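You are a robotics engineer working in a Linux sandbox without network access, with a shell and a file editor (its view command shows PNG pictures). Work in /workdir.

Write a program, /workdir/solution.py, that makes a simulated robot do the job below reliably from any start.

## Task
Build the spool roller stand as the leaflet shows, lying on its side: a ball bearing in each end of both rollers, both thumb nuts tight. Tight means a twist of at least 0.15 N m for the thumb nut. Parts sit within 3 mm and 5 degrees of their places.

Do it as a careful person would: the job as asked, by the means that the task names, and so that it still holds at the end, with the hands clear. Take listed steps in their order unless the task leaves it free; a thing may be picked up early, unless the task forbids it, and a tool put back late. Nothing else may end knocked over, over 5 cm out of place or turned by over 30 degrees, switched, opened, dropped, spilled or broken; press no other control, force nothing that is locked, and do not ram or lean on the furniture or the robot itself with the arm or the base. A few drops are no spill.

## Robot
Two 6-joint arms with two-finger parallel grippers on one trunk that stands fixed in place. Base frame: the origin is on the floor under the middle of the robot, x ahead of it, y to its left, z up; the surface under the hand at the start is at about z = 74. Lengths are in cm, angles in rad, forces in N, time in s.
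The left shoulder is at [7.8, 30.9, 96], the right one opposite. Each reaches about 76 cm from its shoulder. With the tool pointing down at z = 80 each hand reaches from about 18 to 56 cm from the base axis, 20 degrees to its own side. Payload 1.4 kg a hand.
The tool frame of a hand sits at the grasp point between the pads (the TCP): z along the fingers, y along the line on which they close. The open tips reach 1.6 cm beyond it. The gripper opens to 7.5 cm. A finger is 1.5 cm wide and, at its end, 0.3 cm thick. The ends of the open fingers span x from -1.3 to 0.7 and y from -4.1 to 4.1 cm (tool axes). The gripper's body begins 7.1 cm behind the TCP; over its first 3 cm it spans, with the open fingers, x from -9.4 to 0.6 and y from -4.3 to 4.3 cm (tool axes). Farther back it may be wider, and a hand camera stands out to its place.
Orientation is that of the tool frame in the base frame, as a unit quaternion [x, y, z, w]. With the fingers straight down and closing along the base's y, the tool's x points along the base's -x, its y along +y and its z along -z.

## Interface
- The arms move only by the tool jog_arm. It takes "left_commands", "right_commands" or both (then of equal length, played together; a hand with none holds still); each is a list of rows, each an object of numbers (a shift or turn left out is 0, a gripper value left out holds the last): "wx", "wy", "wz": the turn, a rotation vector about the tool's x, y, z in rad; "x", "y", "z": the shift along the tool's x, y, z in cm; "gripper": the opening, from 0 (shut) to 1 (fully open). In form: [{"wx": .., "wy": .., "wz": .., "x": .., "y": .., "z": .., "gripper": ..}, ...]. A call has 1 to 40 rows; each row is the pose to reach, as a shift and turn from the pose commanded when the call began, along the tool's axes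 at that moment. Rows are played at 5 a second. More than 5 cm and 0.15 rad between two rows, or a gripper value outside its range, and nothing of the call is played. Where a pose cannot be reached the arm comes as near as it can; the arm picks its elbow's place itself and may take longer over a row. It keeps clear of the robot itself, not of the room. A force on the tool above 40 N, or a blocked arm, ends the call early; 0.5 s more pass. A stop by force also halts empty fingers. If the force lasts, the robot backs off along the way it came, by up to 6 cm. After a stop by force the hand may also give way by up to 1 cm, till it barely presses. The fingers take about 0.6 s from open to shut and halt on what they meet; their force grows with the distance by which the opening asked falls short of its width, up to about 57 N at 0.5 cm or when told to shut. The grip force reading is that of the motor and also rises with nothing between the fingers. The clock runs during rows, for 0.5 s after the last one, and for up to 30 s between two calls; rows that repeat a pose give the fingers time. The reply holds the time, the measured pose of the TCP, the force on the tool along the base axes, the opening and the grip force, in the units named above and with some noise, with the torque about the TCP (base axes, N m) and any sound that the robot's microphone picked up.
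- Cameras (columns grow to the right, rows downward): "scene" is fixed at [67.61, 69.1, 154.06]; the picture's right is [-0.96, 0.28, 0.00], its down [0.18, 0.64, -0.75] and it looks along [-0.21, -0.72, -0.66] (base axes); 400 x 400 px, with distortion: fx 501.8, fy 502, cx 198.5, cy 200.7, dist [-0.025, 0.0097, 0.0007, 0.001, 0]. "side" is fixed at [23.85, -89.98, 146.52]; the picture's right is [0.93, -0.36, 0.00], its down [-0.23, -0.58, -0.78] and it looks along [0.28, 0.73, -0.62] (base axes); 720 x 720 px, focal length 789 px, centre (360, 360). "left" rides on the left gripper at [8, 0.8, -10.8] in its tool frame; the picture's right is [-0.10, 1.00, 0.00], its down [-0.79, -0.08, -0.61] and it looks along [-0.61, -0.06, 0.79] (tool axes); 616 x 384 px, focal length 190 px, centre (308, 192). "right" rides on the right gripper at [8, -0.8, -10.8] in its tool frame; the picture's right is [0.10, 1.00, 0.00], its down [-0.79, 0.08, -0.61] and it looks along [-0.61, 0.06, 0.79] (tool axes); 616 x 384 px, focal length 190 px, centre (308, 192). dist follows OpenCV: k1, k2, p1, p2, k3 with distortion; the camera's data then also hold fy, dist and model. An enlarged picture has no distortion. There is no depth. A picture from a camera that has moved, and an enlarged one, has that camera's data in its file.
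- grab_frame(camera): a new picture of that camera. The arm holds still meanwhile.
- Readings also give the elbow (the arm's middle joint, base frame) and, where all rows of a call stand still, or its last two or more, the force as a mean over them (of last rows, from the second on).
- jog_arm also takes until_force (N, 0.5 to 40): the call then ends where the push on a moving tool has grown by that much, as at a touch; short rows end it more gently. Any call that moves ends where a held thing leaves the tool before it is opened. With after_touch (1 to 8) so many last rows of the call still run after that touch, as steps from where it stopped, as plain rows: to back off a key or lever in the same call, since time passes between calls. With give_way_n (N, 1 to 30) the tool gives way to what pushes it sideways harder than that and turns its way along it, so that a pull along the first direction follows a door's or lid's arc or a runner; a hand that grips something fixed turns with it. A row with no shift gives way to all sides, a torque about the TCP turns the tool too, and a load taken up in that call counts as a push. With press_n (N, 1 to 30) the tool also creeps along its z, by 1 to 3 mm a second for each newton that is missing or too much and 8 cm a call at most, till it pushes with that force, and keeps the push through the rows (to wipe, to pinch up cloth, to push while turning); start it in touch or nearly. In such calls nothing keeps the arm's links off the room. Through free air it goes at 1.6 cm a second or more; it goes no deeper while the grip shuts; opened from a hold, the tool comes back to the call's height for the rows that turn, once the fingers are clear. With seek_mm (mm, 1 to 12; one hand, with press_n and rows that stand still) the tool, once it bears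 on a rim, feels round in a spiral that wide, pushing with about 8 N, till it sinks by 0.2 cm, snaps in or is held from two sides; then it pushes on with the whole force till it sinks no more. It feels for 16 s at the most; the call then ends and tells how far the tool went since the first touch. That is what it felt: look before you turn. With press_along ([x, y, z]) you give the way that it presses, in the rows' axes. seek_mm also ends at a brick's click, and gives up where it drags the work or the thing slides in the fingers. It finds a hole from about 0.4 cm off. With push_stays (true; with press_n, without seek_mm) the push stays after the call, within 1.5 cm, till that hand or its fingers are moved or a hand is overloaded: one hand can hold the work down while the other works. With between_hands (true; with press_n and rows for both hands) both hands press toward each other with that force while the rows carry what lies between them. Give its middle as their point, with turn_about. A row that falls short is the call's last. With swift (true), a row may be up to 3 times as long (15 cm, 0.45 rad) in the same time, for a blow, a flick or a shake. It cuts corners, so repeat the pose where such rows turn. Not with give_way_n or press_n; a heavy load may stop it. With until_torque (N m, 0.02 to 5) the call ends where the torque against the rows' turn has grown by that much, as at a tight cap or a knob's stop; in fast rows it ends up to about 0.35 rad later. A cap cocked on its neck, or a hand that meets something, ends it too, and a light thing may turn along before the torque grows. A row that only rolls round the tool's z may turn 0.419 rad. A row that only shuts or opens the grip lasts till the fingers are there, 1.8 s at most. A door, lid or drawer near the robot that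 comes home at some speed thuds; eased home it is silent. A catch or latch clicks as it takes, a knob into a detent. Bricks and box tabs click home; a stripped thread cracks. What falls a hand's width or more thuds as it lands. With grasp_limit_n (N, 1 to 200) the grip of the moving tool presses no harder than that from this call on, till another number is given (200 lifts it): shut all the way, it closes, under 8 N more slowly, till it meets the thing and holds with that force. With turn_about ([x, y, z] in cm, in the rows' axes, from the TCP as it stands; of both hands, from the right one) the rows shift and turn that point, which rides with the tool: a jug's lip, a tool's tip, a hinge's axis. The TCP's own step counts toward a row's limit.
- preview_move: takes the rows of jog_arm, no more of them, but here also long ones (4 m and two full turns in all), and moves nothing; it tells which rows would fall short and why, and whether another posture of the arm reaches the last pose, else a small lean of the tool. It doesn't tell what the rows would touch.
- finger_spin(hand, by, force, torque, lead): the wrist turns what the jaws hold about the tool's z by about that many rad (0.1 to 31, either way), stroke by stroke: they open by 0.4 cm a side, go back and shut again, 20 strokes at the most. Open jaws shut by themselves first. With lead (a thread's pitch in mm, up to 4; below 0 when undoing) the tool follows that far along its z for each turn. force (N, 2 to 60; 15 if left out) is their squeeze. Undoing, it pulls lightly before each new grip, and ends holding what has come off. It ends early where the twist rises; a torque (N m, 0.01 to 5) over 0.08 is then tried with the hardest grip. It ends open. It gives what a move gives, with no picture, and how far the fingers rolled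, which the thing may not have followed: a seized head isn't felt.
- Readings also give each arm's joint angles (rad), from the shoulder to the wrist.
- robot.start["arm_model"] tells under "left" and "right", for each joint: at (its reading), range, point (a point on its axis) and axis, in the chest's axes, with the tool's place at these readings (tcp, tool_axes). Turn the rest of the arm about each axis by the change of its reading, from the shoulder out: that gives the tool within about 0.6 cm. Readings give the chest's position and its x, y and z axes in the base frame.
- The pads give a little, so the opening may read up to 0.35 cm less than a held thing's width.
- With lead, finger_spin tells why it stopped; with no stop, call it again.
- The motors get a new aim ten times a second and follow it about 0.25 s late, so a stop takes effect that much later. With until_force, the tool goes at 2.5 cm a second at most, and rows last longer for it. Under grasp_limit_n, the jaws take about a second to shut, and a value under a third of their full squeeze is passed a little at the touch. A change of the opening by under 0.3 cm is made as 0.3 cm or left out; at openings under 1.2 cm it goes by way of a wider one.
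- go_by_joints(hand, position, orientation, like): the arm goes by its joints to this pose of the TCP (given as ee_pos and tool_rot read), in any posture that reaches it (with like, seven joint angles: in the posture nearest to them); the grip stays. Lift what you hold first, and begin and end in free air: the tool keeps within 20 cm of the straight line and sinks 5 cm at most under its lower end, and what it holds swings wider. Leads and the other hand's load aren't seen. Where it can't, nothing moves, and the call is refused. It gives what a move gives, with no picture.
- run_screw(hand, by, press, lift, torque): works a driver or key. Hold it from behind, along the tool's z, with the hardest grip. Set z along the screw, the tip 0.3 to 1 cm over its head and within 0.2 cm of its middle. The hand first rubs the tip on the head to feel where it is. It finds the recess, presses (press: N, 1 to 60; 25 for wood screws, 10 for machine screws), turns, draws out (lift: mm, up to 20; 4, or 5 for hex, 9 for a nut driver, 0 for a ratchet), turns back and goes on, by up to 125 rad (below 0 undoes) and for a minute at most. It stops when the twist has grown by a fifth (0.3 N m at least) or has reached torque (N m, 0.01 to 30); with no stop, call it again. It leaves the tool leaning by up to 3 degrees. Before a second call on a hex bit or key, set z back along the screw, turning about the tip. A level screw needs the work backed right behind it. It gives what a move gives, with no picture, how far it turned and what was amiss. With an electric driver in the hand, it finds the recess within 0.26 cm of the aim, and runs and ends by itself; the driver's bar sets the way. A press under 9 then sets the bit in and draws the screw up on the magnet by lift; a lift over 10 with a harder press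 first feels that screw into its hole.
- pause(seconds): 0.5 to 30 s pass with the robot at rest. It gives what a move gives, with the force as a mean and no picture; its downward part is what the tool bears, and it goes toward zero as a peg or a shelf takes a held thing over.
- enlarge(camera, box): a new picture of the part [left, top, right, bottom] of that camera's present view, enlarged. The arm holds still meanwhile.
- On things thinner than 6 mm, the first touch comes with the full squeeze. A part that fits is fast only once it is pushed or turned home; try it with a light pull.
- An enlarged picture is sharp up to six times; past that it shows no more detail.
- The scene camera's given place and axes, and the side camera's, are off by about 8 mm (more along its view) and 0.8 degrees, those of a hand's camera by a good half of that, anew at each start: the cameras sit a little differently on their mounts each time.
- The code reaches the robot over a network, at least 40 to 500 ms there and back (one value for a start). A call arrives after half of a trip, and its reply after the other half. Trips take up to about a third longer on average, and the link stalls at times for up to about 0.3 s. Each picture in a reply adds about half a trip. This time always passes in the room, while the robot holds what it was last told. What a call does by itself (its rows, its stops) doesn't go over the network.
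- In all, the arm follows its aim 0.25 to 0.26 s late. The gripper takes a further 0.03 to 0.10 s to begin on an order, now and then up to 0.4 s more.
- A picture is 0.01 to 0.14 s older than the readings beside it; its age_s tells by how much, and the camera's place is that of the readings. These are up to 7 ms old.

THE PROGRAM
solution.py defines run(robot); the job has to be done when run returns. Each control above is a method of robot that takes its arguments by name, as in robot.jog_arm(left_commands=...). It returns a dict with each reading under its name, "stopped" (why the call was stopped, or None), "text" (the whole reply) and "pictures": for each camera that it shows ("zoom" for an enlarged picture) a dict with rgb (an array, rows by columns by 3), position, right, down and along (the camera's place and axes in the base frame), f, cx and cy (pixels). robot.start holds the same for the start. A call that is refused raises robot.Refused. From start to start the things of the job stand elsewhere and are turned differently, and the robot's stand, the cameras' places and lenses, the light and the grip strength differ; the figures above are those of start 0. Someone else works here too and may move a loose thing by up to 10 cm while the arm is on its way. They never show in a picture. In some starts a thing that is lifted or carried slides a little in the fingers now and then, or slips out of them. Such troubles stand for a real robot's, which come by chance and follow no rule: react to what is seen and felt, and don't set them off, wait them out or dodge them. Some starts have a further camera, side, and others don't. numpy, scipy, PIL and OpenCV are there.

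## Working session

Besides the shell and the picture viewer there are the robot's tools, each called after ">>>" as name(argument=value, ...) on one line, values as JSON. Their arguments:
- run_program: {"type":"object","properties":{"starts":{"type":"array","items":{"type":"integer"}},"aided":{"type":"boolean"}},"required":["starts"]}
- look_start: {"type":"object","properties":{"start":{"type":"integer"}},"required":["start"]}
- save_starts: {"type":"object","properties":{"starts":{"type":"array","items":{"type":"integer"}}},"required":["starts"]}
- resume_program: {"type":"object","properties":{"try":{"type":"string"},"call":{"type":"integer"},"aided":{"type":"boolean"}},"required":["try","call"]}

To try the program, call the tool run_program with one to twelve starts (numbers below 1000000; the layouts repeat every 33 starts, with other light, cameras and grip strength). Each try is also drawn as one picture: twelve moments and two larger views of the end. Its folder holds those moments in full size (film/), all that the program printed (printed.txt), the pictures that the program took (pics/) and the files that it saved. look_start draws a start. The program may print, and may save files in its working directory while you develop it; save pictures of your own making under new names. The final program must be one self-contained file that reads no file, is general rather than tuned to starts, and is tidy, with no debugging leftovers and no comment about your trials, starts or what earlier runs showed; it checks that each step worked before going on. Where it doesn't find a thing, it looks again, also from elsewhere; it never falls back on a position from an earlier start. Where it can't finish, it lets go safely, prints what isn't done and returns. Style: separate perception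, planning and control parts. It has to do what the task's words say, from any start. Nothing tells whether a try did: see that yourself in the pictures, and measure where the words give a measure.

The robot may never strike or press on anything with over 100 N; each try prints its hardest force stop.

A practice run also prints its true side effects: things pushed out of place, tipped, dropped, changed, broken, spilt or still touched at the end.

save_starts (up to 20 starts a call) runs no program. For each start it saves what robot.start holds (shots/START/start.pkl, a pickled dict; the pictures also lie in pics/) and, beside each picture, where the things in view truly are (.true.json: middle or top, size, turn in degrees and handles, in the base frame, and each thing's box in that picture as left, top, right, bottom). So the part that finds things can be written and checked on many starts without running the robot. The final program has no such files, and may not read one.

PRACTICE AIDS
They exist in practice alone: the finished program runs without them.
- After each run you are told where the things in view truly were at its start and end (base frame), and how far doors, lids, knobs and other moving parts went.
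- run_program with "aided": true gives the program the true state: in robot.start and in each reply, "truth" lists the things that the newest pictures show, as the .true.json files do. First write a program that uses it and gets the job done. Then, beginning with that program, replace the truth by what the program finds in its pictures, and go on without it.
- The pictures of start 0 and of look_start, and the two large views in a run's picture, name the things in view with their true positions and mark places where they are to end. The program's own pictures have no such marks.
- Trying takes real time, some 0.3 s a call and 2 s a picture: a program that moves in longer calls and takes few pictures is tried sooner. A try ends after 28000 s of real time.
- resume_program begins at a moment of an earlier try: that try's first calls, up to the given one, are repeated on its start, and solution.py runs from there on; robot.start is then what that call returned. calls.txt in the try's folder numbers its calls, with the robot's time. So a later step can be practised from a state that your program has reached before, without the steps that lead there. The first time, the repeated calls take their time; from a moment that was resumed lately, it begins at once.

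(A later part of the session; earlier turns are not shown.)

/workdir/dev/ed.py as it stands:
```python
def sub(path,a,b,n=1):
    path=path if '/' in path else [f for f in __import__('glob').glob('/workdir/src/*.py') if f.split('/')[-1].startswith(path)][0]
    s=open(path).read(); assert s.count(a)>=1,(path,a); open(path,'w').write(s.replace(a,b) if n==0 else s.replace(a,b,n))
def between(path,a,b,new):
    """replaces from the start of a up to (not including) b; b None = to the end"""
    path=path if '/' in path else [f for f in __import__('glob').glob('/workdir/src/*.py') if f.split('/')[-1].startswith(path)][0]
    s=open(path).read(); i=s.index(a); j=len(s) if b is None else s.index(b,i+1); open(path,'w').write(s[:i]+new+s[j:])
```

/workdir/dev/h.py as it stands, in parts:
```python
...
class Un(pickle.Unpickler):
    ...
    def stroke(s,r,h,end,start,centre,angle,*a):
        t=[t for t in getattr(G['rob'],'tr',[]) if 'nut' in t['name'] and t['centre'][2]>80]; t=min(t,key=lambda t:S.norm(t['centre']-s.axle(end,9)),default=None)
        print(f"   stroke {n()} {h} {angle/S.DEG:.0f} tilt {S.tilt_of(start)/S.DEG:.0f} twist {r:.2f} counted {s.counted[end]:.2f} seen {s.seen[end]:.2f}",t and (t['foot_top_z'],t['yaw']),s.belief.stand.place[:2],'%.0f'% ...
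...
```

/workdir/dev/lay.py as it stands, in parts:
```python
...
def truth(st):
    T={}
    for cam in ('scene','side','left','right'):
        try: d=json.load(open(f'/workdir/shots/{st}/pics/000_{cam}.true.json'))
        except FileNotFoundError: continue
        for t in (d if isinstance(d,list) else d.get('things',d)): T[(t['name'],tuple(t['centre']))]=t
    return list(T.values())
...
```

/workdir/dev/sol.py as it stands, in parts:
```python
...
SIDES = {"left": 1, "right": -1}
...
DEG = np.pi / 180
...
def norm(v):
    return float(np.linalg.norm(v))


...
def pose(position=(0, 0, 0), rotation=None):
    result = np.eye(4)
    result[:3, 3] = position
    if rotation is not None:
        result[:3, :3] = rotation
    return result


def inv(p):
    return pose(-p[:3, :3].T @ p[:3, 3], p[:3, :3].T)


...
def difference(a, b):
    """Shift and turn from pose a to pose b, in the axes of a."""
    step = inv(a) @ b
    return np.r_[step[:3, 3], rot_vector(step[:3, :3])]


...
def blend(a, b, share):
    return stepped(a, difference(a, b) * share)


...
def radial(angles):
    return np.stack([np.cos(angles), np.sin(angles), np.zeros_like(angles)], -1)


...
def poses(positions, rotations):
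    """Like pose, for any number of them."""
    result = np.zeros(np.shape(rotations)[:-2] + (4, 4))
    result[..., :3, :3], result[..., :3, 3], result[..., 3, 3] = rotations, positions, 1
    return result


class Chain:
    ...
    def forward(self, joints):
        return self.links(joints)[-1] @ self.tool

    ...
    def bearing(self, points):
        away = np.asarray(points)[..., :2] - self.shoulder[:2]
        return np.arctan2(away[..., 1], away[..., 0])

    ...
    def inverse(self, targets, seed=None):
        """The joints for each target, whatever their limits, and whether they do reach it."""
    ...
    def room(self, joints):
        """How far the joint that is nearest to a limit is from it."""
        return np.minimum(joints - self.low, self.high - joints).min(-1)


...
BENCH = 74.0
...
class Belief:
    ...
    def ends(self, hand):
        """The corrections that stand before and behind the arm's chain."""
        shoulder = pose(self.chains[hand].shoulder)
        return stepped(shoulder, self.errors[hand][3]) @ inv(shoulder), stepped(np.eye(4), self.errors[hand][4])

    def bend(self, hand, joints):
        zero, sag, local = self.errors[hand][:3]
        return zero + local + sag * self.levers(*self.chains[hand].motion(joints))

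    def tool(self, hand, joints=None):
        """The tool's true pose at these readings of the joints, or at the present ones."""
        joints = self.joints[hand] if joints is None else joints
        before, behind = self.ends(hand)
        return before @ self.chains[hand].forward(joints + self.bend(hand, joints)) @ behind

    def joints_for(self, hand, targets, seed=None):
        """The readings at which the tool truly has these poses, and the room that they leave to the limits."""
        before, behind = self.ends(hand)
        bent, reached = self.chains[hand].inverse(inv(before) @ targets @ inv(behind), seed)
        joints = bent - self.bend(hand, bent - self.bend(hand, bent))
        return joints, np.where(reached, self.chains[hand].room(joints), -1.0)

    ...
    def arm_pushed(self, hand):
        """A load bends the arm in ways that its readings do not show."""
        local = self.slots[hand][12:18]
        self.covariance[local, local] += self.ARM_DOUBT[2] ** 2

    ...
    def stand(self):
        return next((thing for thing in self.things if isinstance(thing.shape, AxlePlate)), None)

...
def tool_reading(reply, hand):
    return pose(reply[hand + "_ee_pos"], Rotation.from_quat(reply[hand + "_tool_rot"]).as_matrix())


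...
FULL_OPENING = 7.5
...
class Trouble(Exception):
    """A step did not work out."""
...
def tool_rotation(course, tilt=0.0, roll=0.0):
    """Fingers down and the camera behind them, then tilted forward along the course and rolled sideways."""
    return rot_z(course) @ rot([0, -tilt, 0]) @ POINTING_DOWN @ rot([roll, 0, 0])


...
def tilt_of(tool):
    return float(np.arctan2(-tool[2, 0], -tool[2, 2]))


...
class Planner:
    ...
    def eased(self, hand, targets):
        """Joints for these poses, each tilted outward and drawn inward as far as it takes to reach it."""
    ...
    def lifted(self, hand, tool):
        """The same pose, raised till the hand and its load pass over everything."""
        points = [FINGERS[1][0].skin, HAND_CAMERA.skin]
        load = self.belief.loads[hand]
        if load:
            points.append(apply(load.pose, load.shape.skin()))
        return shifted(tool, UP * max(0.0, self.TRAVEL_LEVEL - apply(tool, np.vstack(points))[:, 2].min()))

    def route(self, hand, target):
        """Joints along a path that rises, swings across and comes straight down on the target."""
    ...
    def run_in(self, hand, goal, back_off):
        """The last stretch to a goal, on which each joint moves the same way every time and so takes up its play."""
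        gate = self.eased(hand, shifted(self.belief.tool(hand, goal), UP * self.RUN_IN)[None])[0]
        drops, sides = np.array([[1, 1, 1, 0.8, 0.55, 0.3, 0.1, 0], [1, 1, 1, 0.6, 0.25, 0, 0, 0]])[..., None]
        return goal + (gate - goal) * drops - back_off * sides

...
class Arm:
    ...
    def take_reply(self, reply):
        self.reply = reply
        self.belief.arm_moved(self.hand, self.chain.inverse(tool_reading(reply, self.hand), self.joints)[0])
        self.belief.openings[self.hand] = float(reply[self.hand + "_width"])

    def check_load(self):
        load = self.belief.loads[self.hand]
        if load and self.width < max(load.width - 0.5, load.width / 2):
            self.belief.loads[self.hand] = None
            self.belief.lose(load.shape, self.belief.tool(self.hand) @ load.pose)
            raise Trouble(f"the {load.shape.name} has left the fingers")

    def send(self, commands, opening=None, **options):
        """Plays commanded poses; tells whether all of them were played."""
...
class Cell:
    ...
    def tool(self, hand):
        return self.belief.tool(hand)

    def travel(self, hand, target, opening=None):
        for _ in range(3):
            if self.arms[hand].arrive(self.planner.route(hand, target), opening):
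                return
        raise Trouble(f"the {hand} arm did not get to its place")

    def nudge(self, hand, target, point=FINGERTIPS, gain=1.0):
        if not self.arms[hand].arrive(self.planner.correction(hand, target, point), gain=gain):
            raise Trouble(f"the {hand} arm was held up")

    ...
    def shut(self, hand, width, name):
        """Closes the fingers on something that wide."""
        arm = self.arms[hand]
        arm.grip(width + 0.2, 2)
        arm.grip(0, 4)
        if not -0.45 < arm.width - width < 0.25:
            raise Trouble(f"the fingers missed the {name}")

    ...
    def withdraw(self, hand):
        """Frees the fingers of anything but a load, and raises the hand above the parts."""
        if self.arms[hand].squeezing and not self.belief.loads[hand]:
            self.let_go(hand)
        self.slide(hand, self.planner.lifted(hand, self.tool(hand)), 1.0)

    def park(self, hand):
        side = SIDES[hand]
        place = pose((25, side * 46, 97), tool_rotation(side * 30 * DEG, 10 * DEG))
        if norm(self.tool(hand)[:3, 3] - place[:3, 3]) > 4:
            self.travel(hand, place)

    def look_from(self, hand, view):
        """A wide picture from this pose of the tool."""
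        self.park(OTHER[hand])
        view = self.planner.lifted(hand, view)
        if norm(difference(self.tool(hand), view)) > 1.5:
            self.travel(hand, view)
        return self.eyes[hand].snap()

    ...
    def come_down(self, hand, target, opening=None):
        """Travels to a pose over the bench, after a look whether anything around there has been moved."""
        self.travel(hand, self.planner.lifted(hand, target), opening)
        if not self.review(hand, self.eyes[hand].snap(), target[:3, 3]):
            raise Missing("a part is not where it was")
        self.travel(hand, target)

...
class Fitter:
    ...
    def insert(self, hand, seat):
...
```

```bash
cd /workdir
cat > /tmp/e2.py <<'EOF'
import sys; sys.path.insert(0,'/workdir/dev')
from ed import sub, between
# ---- chain and belief: the wrist's true stop
sub('b_z','''    def inverse(self, targets, seed=None):''','''    def inverse(self, targets, seed=None, rounds=25):''')
sub('b_z','for _ in range(25):','for _ in range(rounds):')
between('d_','    def joints_for(','    def arm_moved','''    def joints_for(self, hand, targets):
        """The readings at which the tool truly has these poses, and the room that they leave to the limits.

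        The wrist's stop goes by where the tool truly is, which may be a little farther out than is believed.
        """
        chain, (before, behind) = self.chains[hand], self.ends(hand)
        bent, reached = chain.inverse(inv(before) @ targets @ inv(behind))
        joints = bent - self.bend(hand, bent - self.bend(hand, bent))
        farther = poses(targets[..., :3, 3] + radial(chain.bearing(targets[..., :3, 3])), targets[..., :3, :3])
        wrist = chain.inverse(farther, bent.reshape(-1, 6), 2)[0][..., 3]
        return joints, np.where(reached, np.minimum(chain.room(joints), chain.WRIST_STOP - wrist), -1.0)

''')
sub('b_z','''reads as a force on the tool
''','''reads as a force on the tool
    WRIST_STOP = np.pi / 2
''')
# ---- arm
between('g_','    def send(self',None,'''    def send(self, commands, openings=KEEP):
        """Plays commanded poses, each with its opening of the fingers; tells whether all of them were played."""
        steps = self.in_small_steps(commands, np.broadcast_to(openings, len(commands)))
        for first in range(0, len(steps), self.ROWS_PER_CALL):
            chunk = steps[first:first + self.ROWS_PER_CALL]
            rows = [self.row(*step) for step in chunk]
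            self.take_reply(self.robot.jog_arm(**{self.hand + "_commands": rows}))
            cut_short = self.reply["stopped"] or "out of reach" in self.reply["text"]
            self.command = tool_reading(self.reply, self.hand) if cut_short else chunk[-1][0]
            self.check_load()
            if cut_short:
                return False
        return True

    def row(self, command, opening):
        row = dict(zip(self.ROW_KEYS, map(float, difference(self.command, command))))
        if not np.isnan(opening):
            row["gripper"] = float(np.clip(opening / FULL_OPENING, 0, 1))
            self.squeezing = opening == 0
        return row

    def in_small_steps(self, commands, openings):
        steps = []
        for (before, after), opening in zip(itertools.pairwise([self.command, *commands]), openings):
            change = difference(before, after)
            count = int(max(norm(change[:3]) / 4.6, norm(change[3:]) / 0.145)) + 1
            steps += [(blend(before, after, k / count), opening) for k in range(1, count + 1)]
        return steps

    def follow(self, path, lead, openings=()):
        """Plays joint angles; the fingers take the openings row by row, and keep the last one."""
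        aims = np.clip(np.vstack([path, path[-1]]) + lead, self.chain.low + 0.002, self.chain.high - 0.002)
        return self.send(self.chain.forward(aims), np.r_[openings, np.full(len(aims), KEEP)][:len(aims)])

    def arrive(self, path, openings=(), gain=1.0):
        """Follows a path that ends in free air, and learns how far the joints stay behind."""
        if not self.follow(path, self.lead, openings):
            return False
        lag = self.lead + path[-1] - self.joints
        if lag[3] > 0.035 and self.joints[3] > self.chain.high[3] - 0.2:
            self.chain.high[3] = self.joints[3]
            return False
        if np.abs(lag).max() > 0.05:
            return False
        self.lag, self.lead = lag, self.lead + (lag - self.lead) * [gain, gain, gain, gain, 1, 1]
        return True

    def grip(self, *openings):
        """Moves the fingers alone, through these openings."""
        return self.send([self.command] * len(openings), openings)
''')
sub('g_','''class Arm:''','''KEEP = np.nan                     # as an opening: the fingers stay as they are


class Arm:''')
# ---- cell
between('h_','    def travel(','    def nudge(','''    def travel(self, hand, target, opening=KEEP):
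        """Goes to a pose over all the parts; the fingers take the opening once they are clear."""
        for _ in range(3):
            rise, rest = self.planner.route(hand, target)
            if self.arms[hand].arrive(np.vstack([rise, rest]), [KEEP] * (len(rise) + 1) + [opening]):
                return
        raise Trouble(f"the {hand} arm did not get to its place")

''')
between('h_','    def shut(','    def withdraw(','''    def shut(self, hand, width, name):
        """Closes the fingers on something that wide."""
        self.arms[hand].grip(*[width + 0.2] * 3, *[0] * 4)
        self.check_grip(hand, width, name)

    def check_grip(self, hand, width, name):
        if not -0.45 < self.arms[hand].width - width < 0.25:
            raise Trouble(f"the fingers missed the {name}")

    def let_go(self, hand):
        arm = self.arms[hand]
        self.belief.loads[hand] = None
        arm.grip(*[arm.width + 0.5] * 5, *[arm.width + 1.2] * 2)
        self.belief.arm_pushed(hand)

''')
between('h_','    def park(','    def look_from(','''    def park(self, hand):
        """Takes the hand out of the other one's way; a load stays well over the bench."""
        side = SIDES[hand]
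        place = pose((25, side * 46, 97), tool_rotation(side * 30 * DEG, 10 * DEG))
        if self.belief.loads[hand]:
            tilt = np.clip(tilt_of(self.tool(hand)), 0, 40 * DEG)
            place = self.planner.lifted(hand, pose((42, side * 38, BENCH), tool_rotation(0, tilt)))
        if norm(self.tool(hand)[:3, 3] - place[:3, 3]) > 4:
            self.travel(hand, place)

''')
sub('h_','def come_down(self, hand, target, opening=None):','def come_down(self, hand, target, opening=KEEP):')
sub('f_','"""Joints along a path that rises, swings across and comes straight down on the target."""','"""Joints that raise the hand, and joints that swing it across and bring it straight down on the target."""')
sub('f_','return np.vstack([rise, swing, descent, self.run_in(hand, self.eased(hand, target[None])[0], self.BACK_OFF)])','return rise, np.vstack([swing, descent, self.run_in(hand, self.eased(hand, target[None])[0], self.BACK_OFF)])')
EOF
python3 /tmp/e2.py; grep -n "opening=None\|\.grip(\|\.follow(\|\.arrive(\|joints_for(" src/*.py | cut -c1-150; cat dev/lay.py; python3 - <<'EOF'
import sys; sys.path.insert(0,'/workdir/dev')
import lay
for t in lay.truth(21): print(t['name'],t['centre'],t['size'],t['yaw'],t['foot_top_z'])
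EOF
```

```text
src/d_belief.py:84:    def joints_for(self, hand, targets):
src/f_plan.py:151:            joints, room = self.belief.joints_for(hand, pose(UP * rise) @ tools)
src/f_plan.py:254:            if self.belief.joints_for(hand, tool)[1] > JOINT_MARGIN:
src/f_plan.py:309:        joints, room = self.belief.joints_for(hand, targets)
src/f_plan.py:317:            joints[short], room[short] = self.belief.joints_for(hand, poses(places, turns @ targets[short, :3, :3]))
src/g_arm.py:84:        if not self.follow(path, self.lead, openings):
src/h_cell.py:24:            if self.arms[hand].arrive(np.vstack([rise, rest]), [KEEP] * (len(rise) + 1) + [opening]):
src/h_cell.py:29:        if not self.arms[hand].arrive(self.planner.correction(hand, target, point), gain=gain):
src/h_cell.py:34:        return arm.follow(self.planner.line(hand, target, step, start), arm.lag)
src/h_cell.py:41:        self.arms[hand].grip(*[width + 0.2] * 3, *[0] * 4)
src/h_cell.py:51:        arm.grip(*[arm.width + 0.5] * 5, *[arm.width + 1.2] * 2)
src/k_nuts.py:71:        whole = arm.follow(path, arm.lag)
src/k_nuts.py:78:        arm.grip(self.OPENING, 3)
src/k_nuts.py:107:            cell.arms[hand].follow(self.planner.arc(hand, start, centre, -angle, 0.135)[0], cell.arms[hand].lag)
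import sys,pickle,json; sys.path.insert(0,'/workdir/dev')
import sol as S, numpy as np, cv2
def truth(st):
    T={}
    for cam in ('scene','side','left','right'):
        try: d=json.load(open(f'/workdir/shots/{st}/pics/000_{cam}.true.json'))
        except FileNotFoundError: continue
        for t in (d if isinstance(d,list) else d.get('things',d)): T[(t['name'],tuple(t['centre']))]=t
    return list(T.values())
if __name__=='__main__':
    ims=[]; k=2.6
    X,Y=np.meshgrid(np.arange(85,10,-1/k),np.arange(65,-65,-1/k),indexing='ij')
    for st in range(33):
        d=pickle.load(open(f'/workdir/shots/{st}/start.pkl','rb'))['pictures']['scene']
        P=S.Picture(d,np.ones(3)); px=P.project(np.stack([X,Y,X*0+74],-1)).astype(np.float32)
        im=cv2.remap(d['rgb'],px[...,0],px[...,1],cv2.INTER_LINEAR)[...,::-1].copy()
        f=lambda x,y:(int((65-y)*k),int((85-x)*k))
        for t in truth(st):
            c=np.array([[1,1],[1,-1],[-1,-1],[-1,1]])*np.array(t['size'][:2])/2@S.rot_z(t['yaw']*S.DEG)[:2,:2].T+t['centre'][:2]
            cv2.polylines(im,[np.array([f(*p) for p in c])],True,(0,0,255) if t['name']=='axle plate' else (0,255,0),1)
        for s in(1,-1): cv2.circle(im,f(6,30*s),int(45*k),(255,255,0),1)
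        cv2.putText(im,str(st),(2,14),0,.5,(255,255,255),2); ims.append(im)
    ims+= [ims[0]*0]*3
    cv2.imwrite('/workdir/view/x.png',np.vstack([np.hstack(ims[i:i+6]) for i in range(0,36,6)]))
axle plate [60.9, 16.1, 79.0] [15.0, 5.0, 10.1] -33.0 [74.0, 84.1]
ball bearing [47.9, 49.1, 75.9] [2.2, 2.2, 0.7] -60.0 [75.6, 76.3]
flanged roller [41.0, 11.2, 77.7] [3.8, 3.8, 7.4] -141.0 [74.0, 81.4]
ball bearing [53.2, 40.1, 75.9] [2.2, 2.2, 0.7] -60.0 [75.6, 76.3]
ball bearing [50.6, 44.6, 75.9] [2.2, 2.2, 0.7] -60.0 [75.6, 76.3]
flanged roller [37.9, 54.4, 77.7] [3.8, 3.8, 7.4] 162.0 [74.0, 81.4]
ball bearing [55.8, 35.7, 75.9] [2.2, 2.2, 0.7] -60.0 [75.6, 76.3]
cross brace [40.9, -11.1, 79.0] [4.2, 0.8, 9.1] -86.0 [74.5, 83.6]
side plate [67.0, -12.7, 75.6] [15.0, 5.0, 0.8] -89.0 [75.2, 76.0]
thumb nut [52.8, -3.6, 74.7] [2.8, 2.8, 1.4] -65.0 [74.0, 75.4]
thumb nut [52.0, -27.8, 74.7] [2.8, 2.8, 1.4] -97.0 [74.0, 75.4]
brace holder [40.9, -11.1, 74.6] [7.0, 6.0, 1.2] -86.0 [74.0, 75.2]
peg board [51.9, 42.4, 75.1] [20.8, 5.6, 2.2] -60.0 [74.0, 76.2]
```

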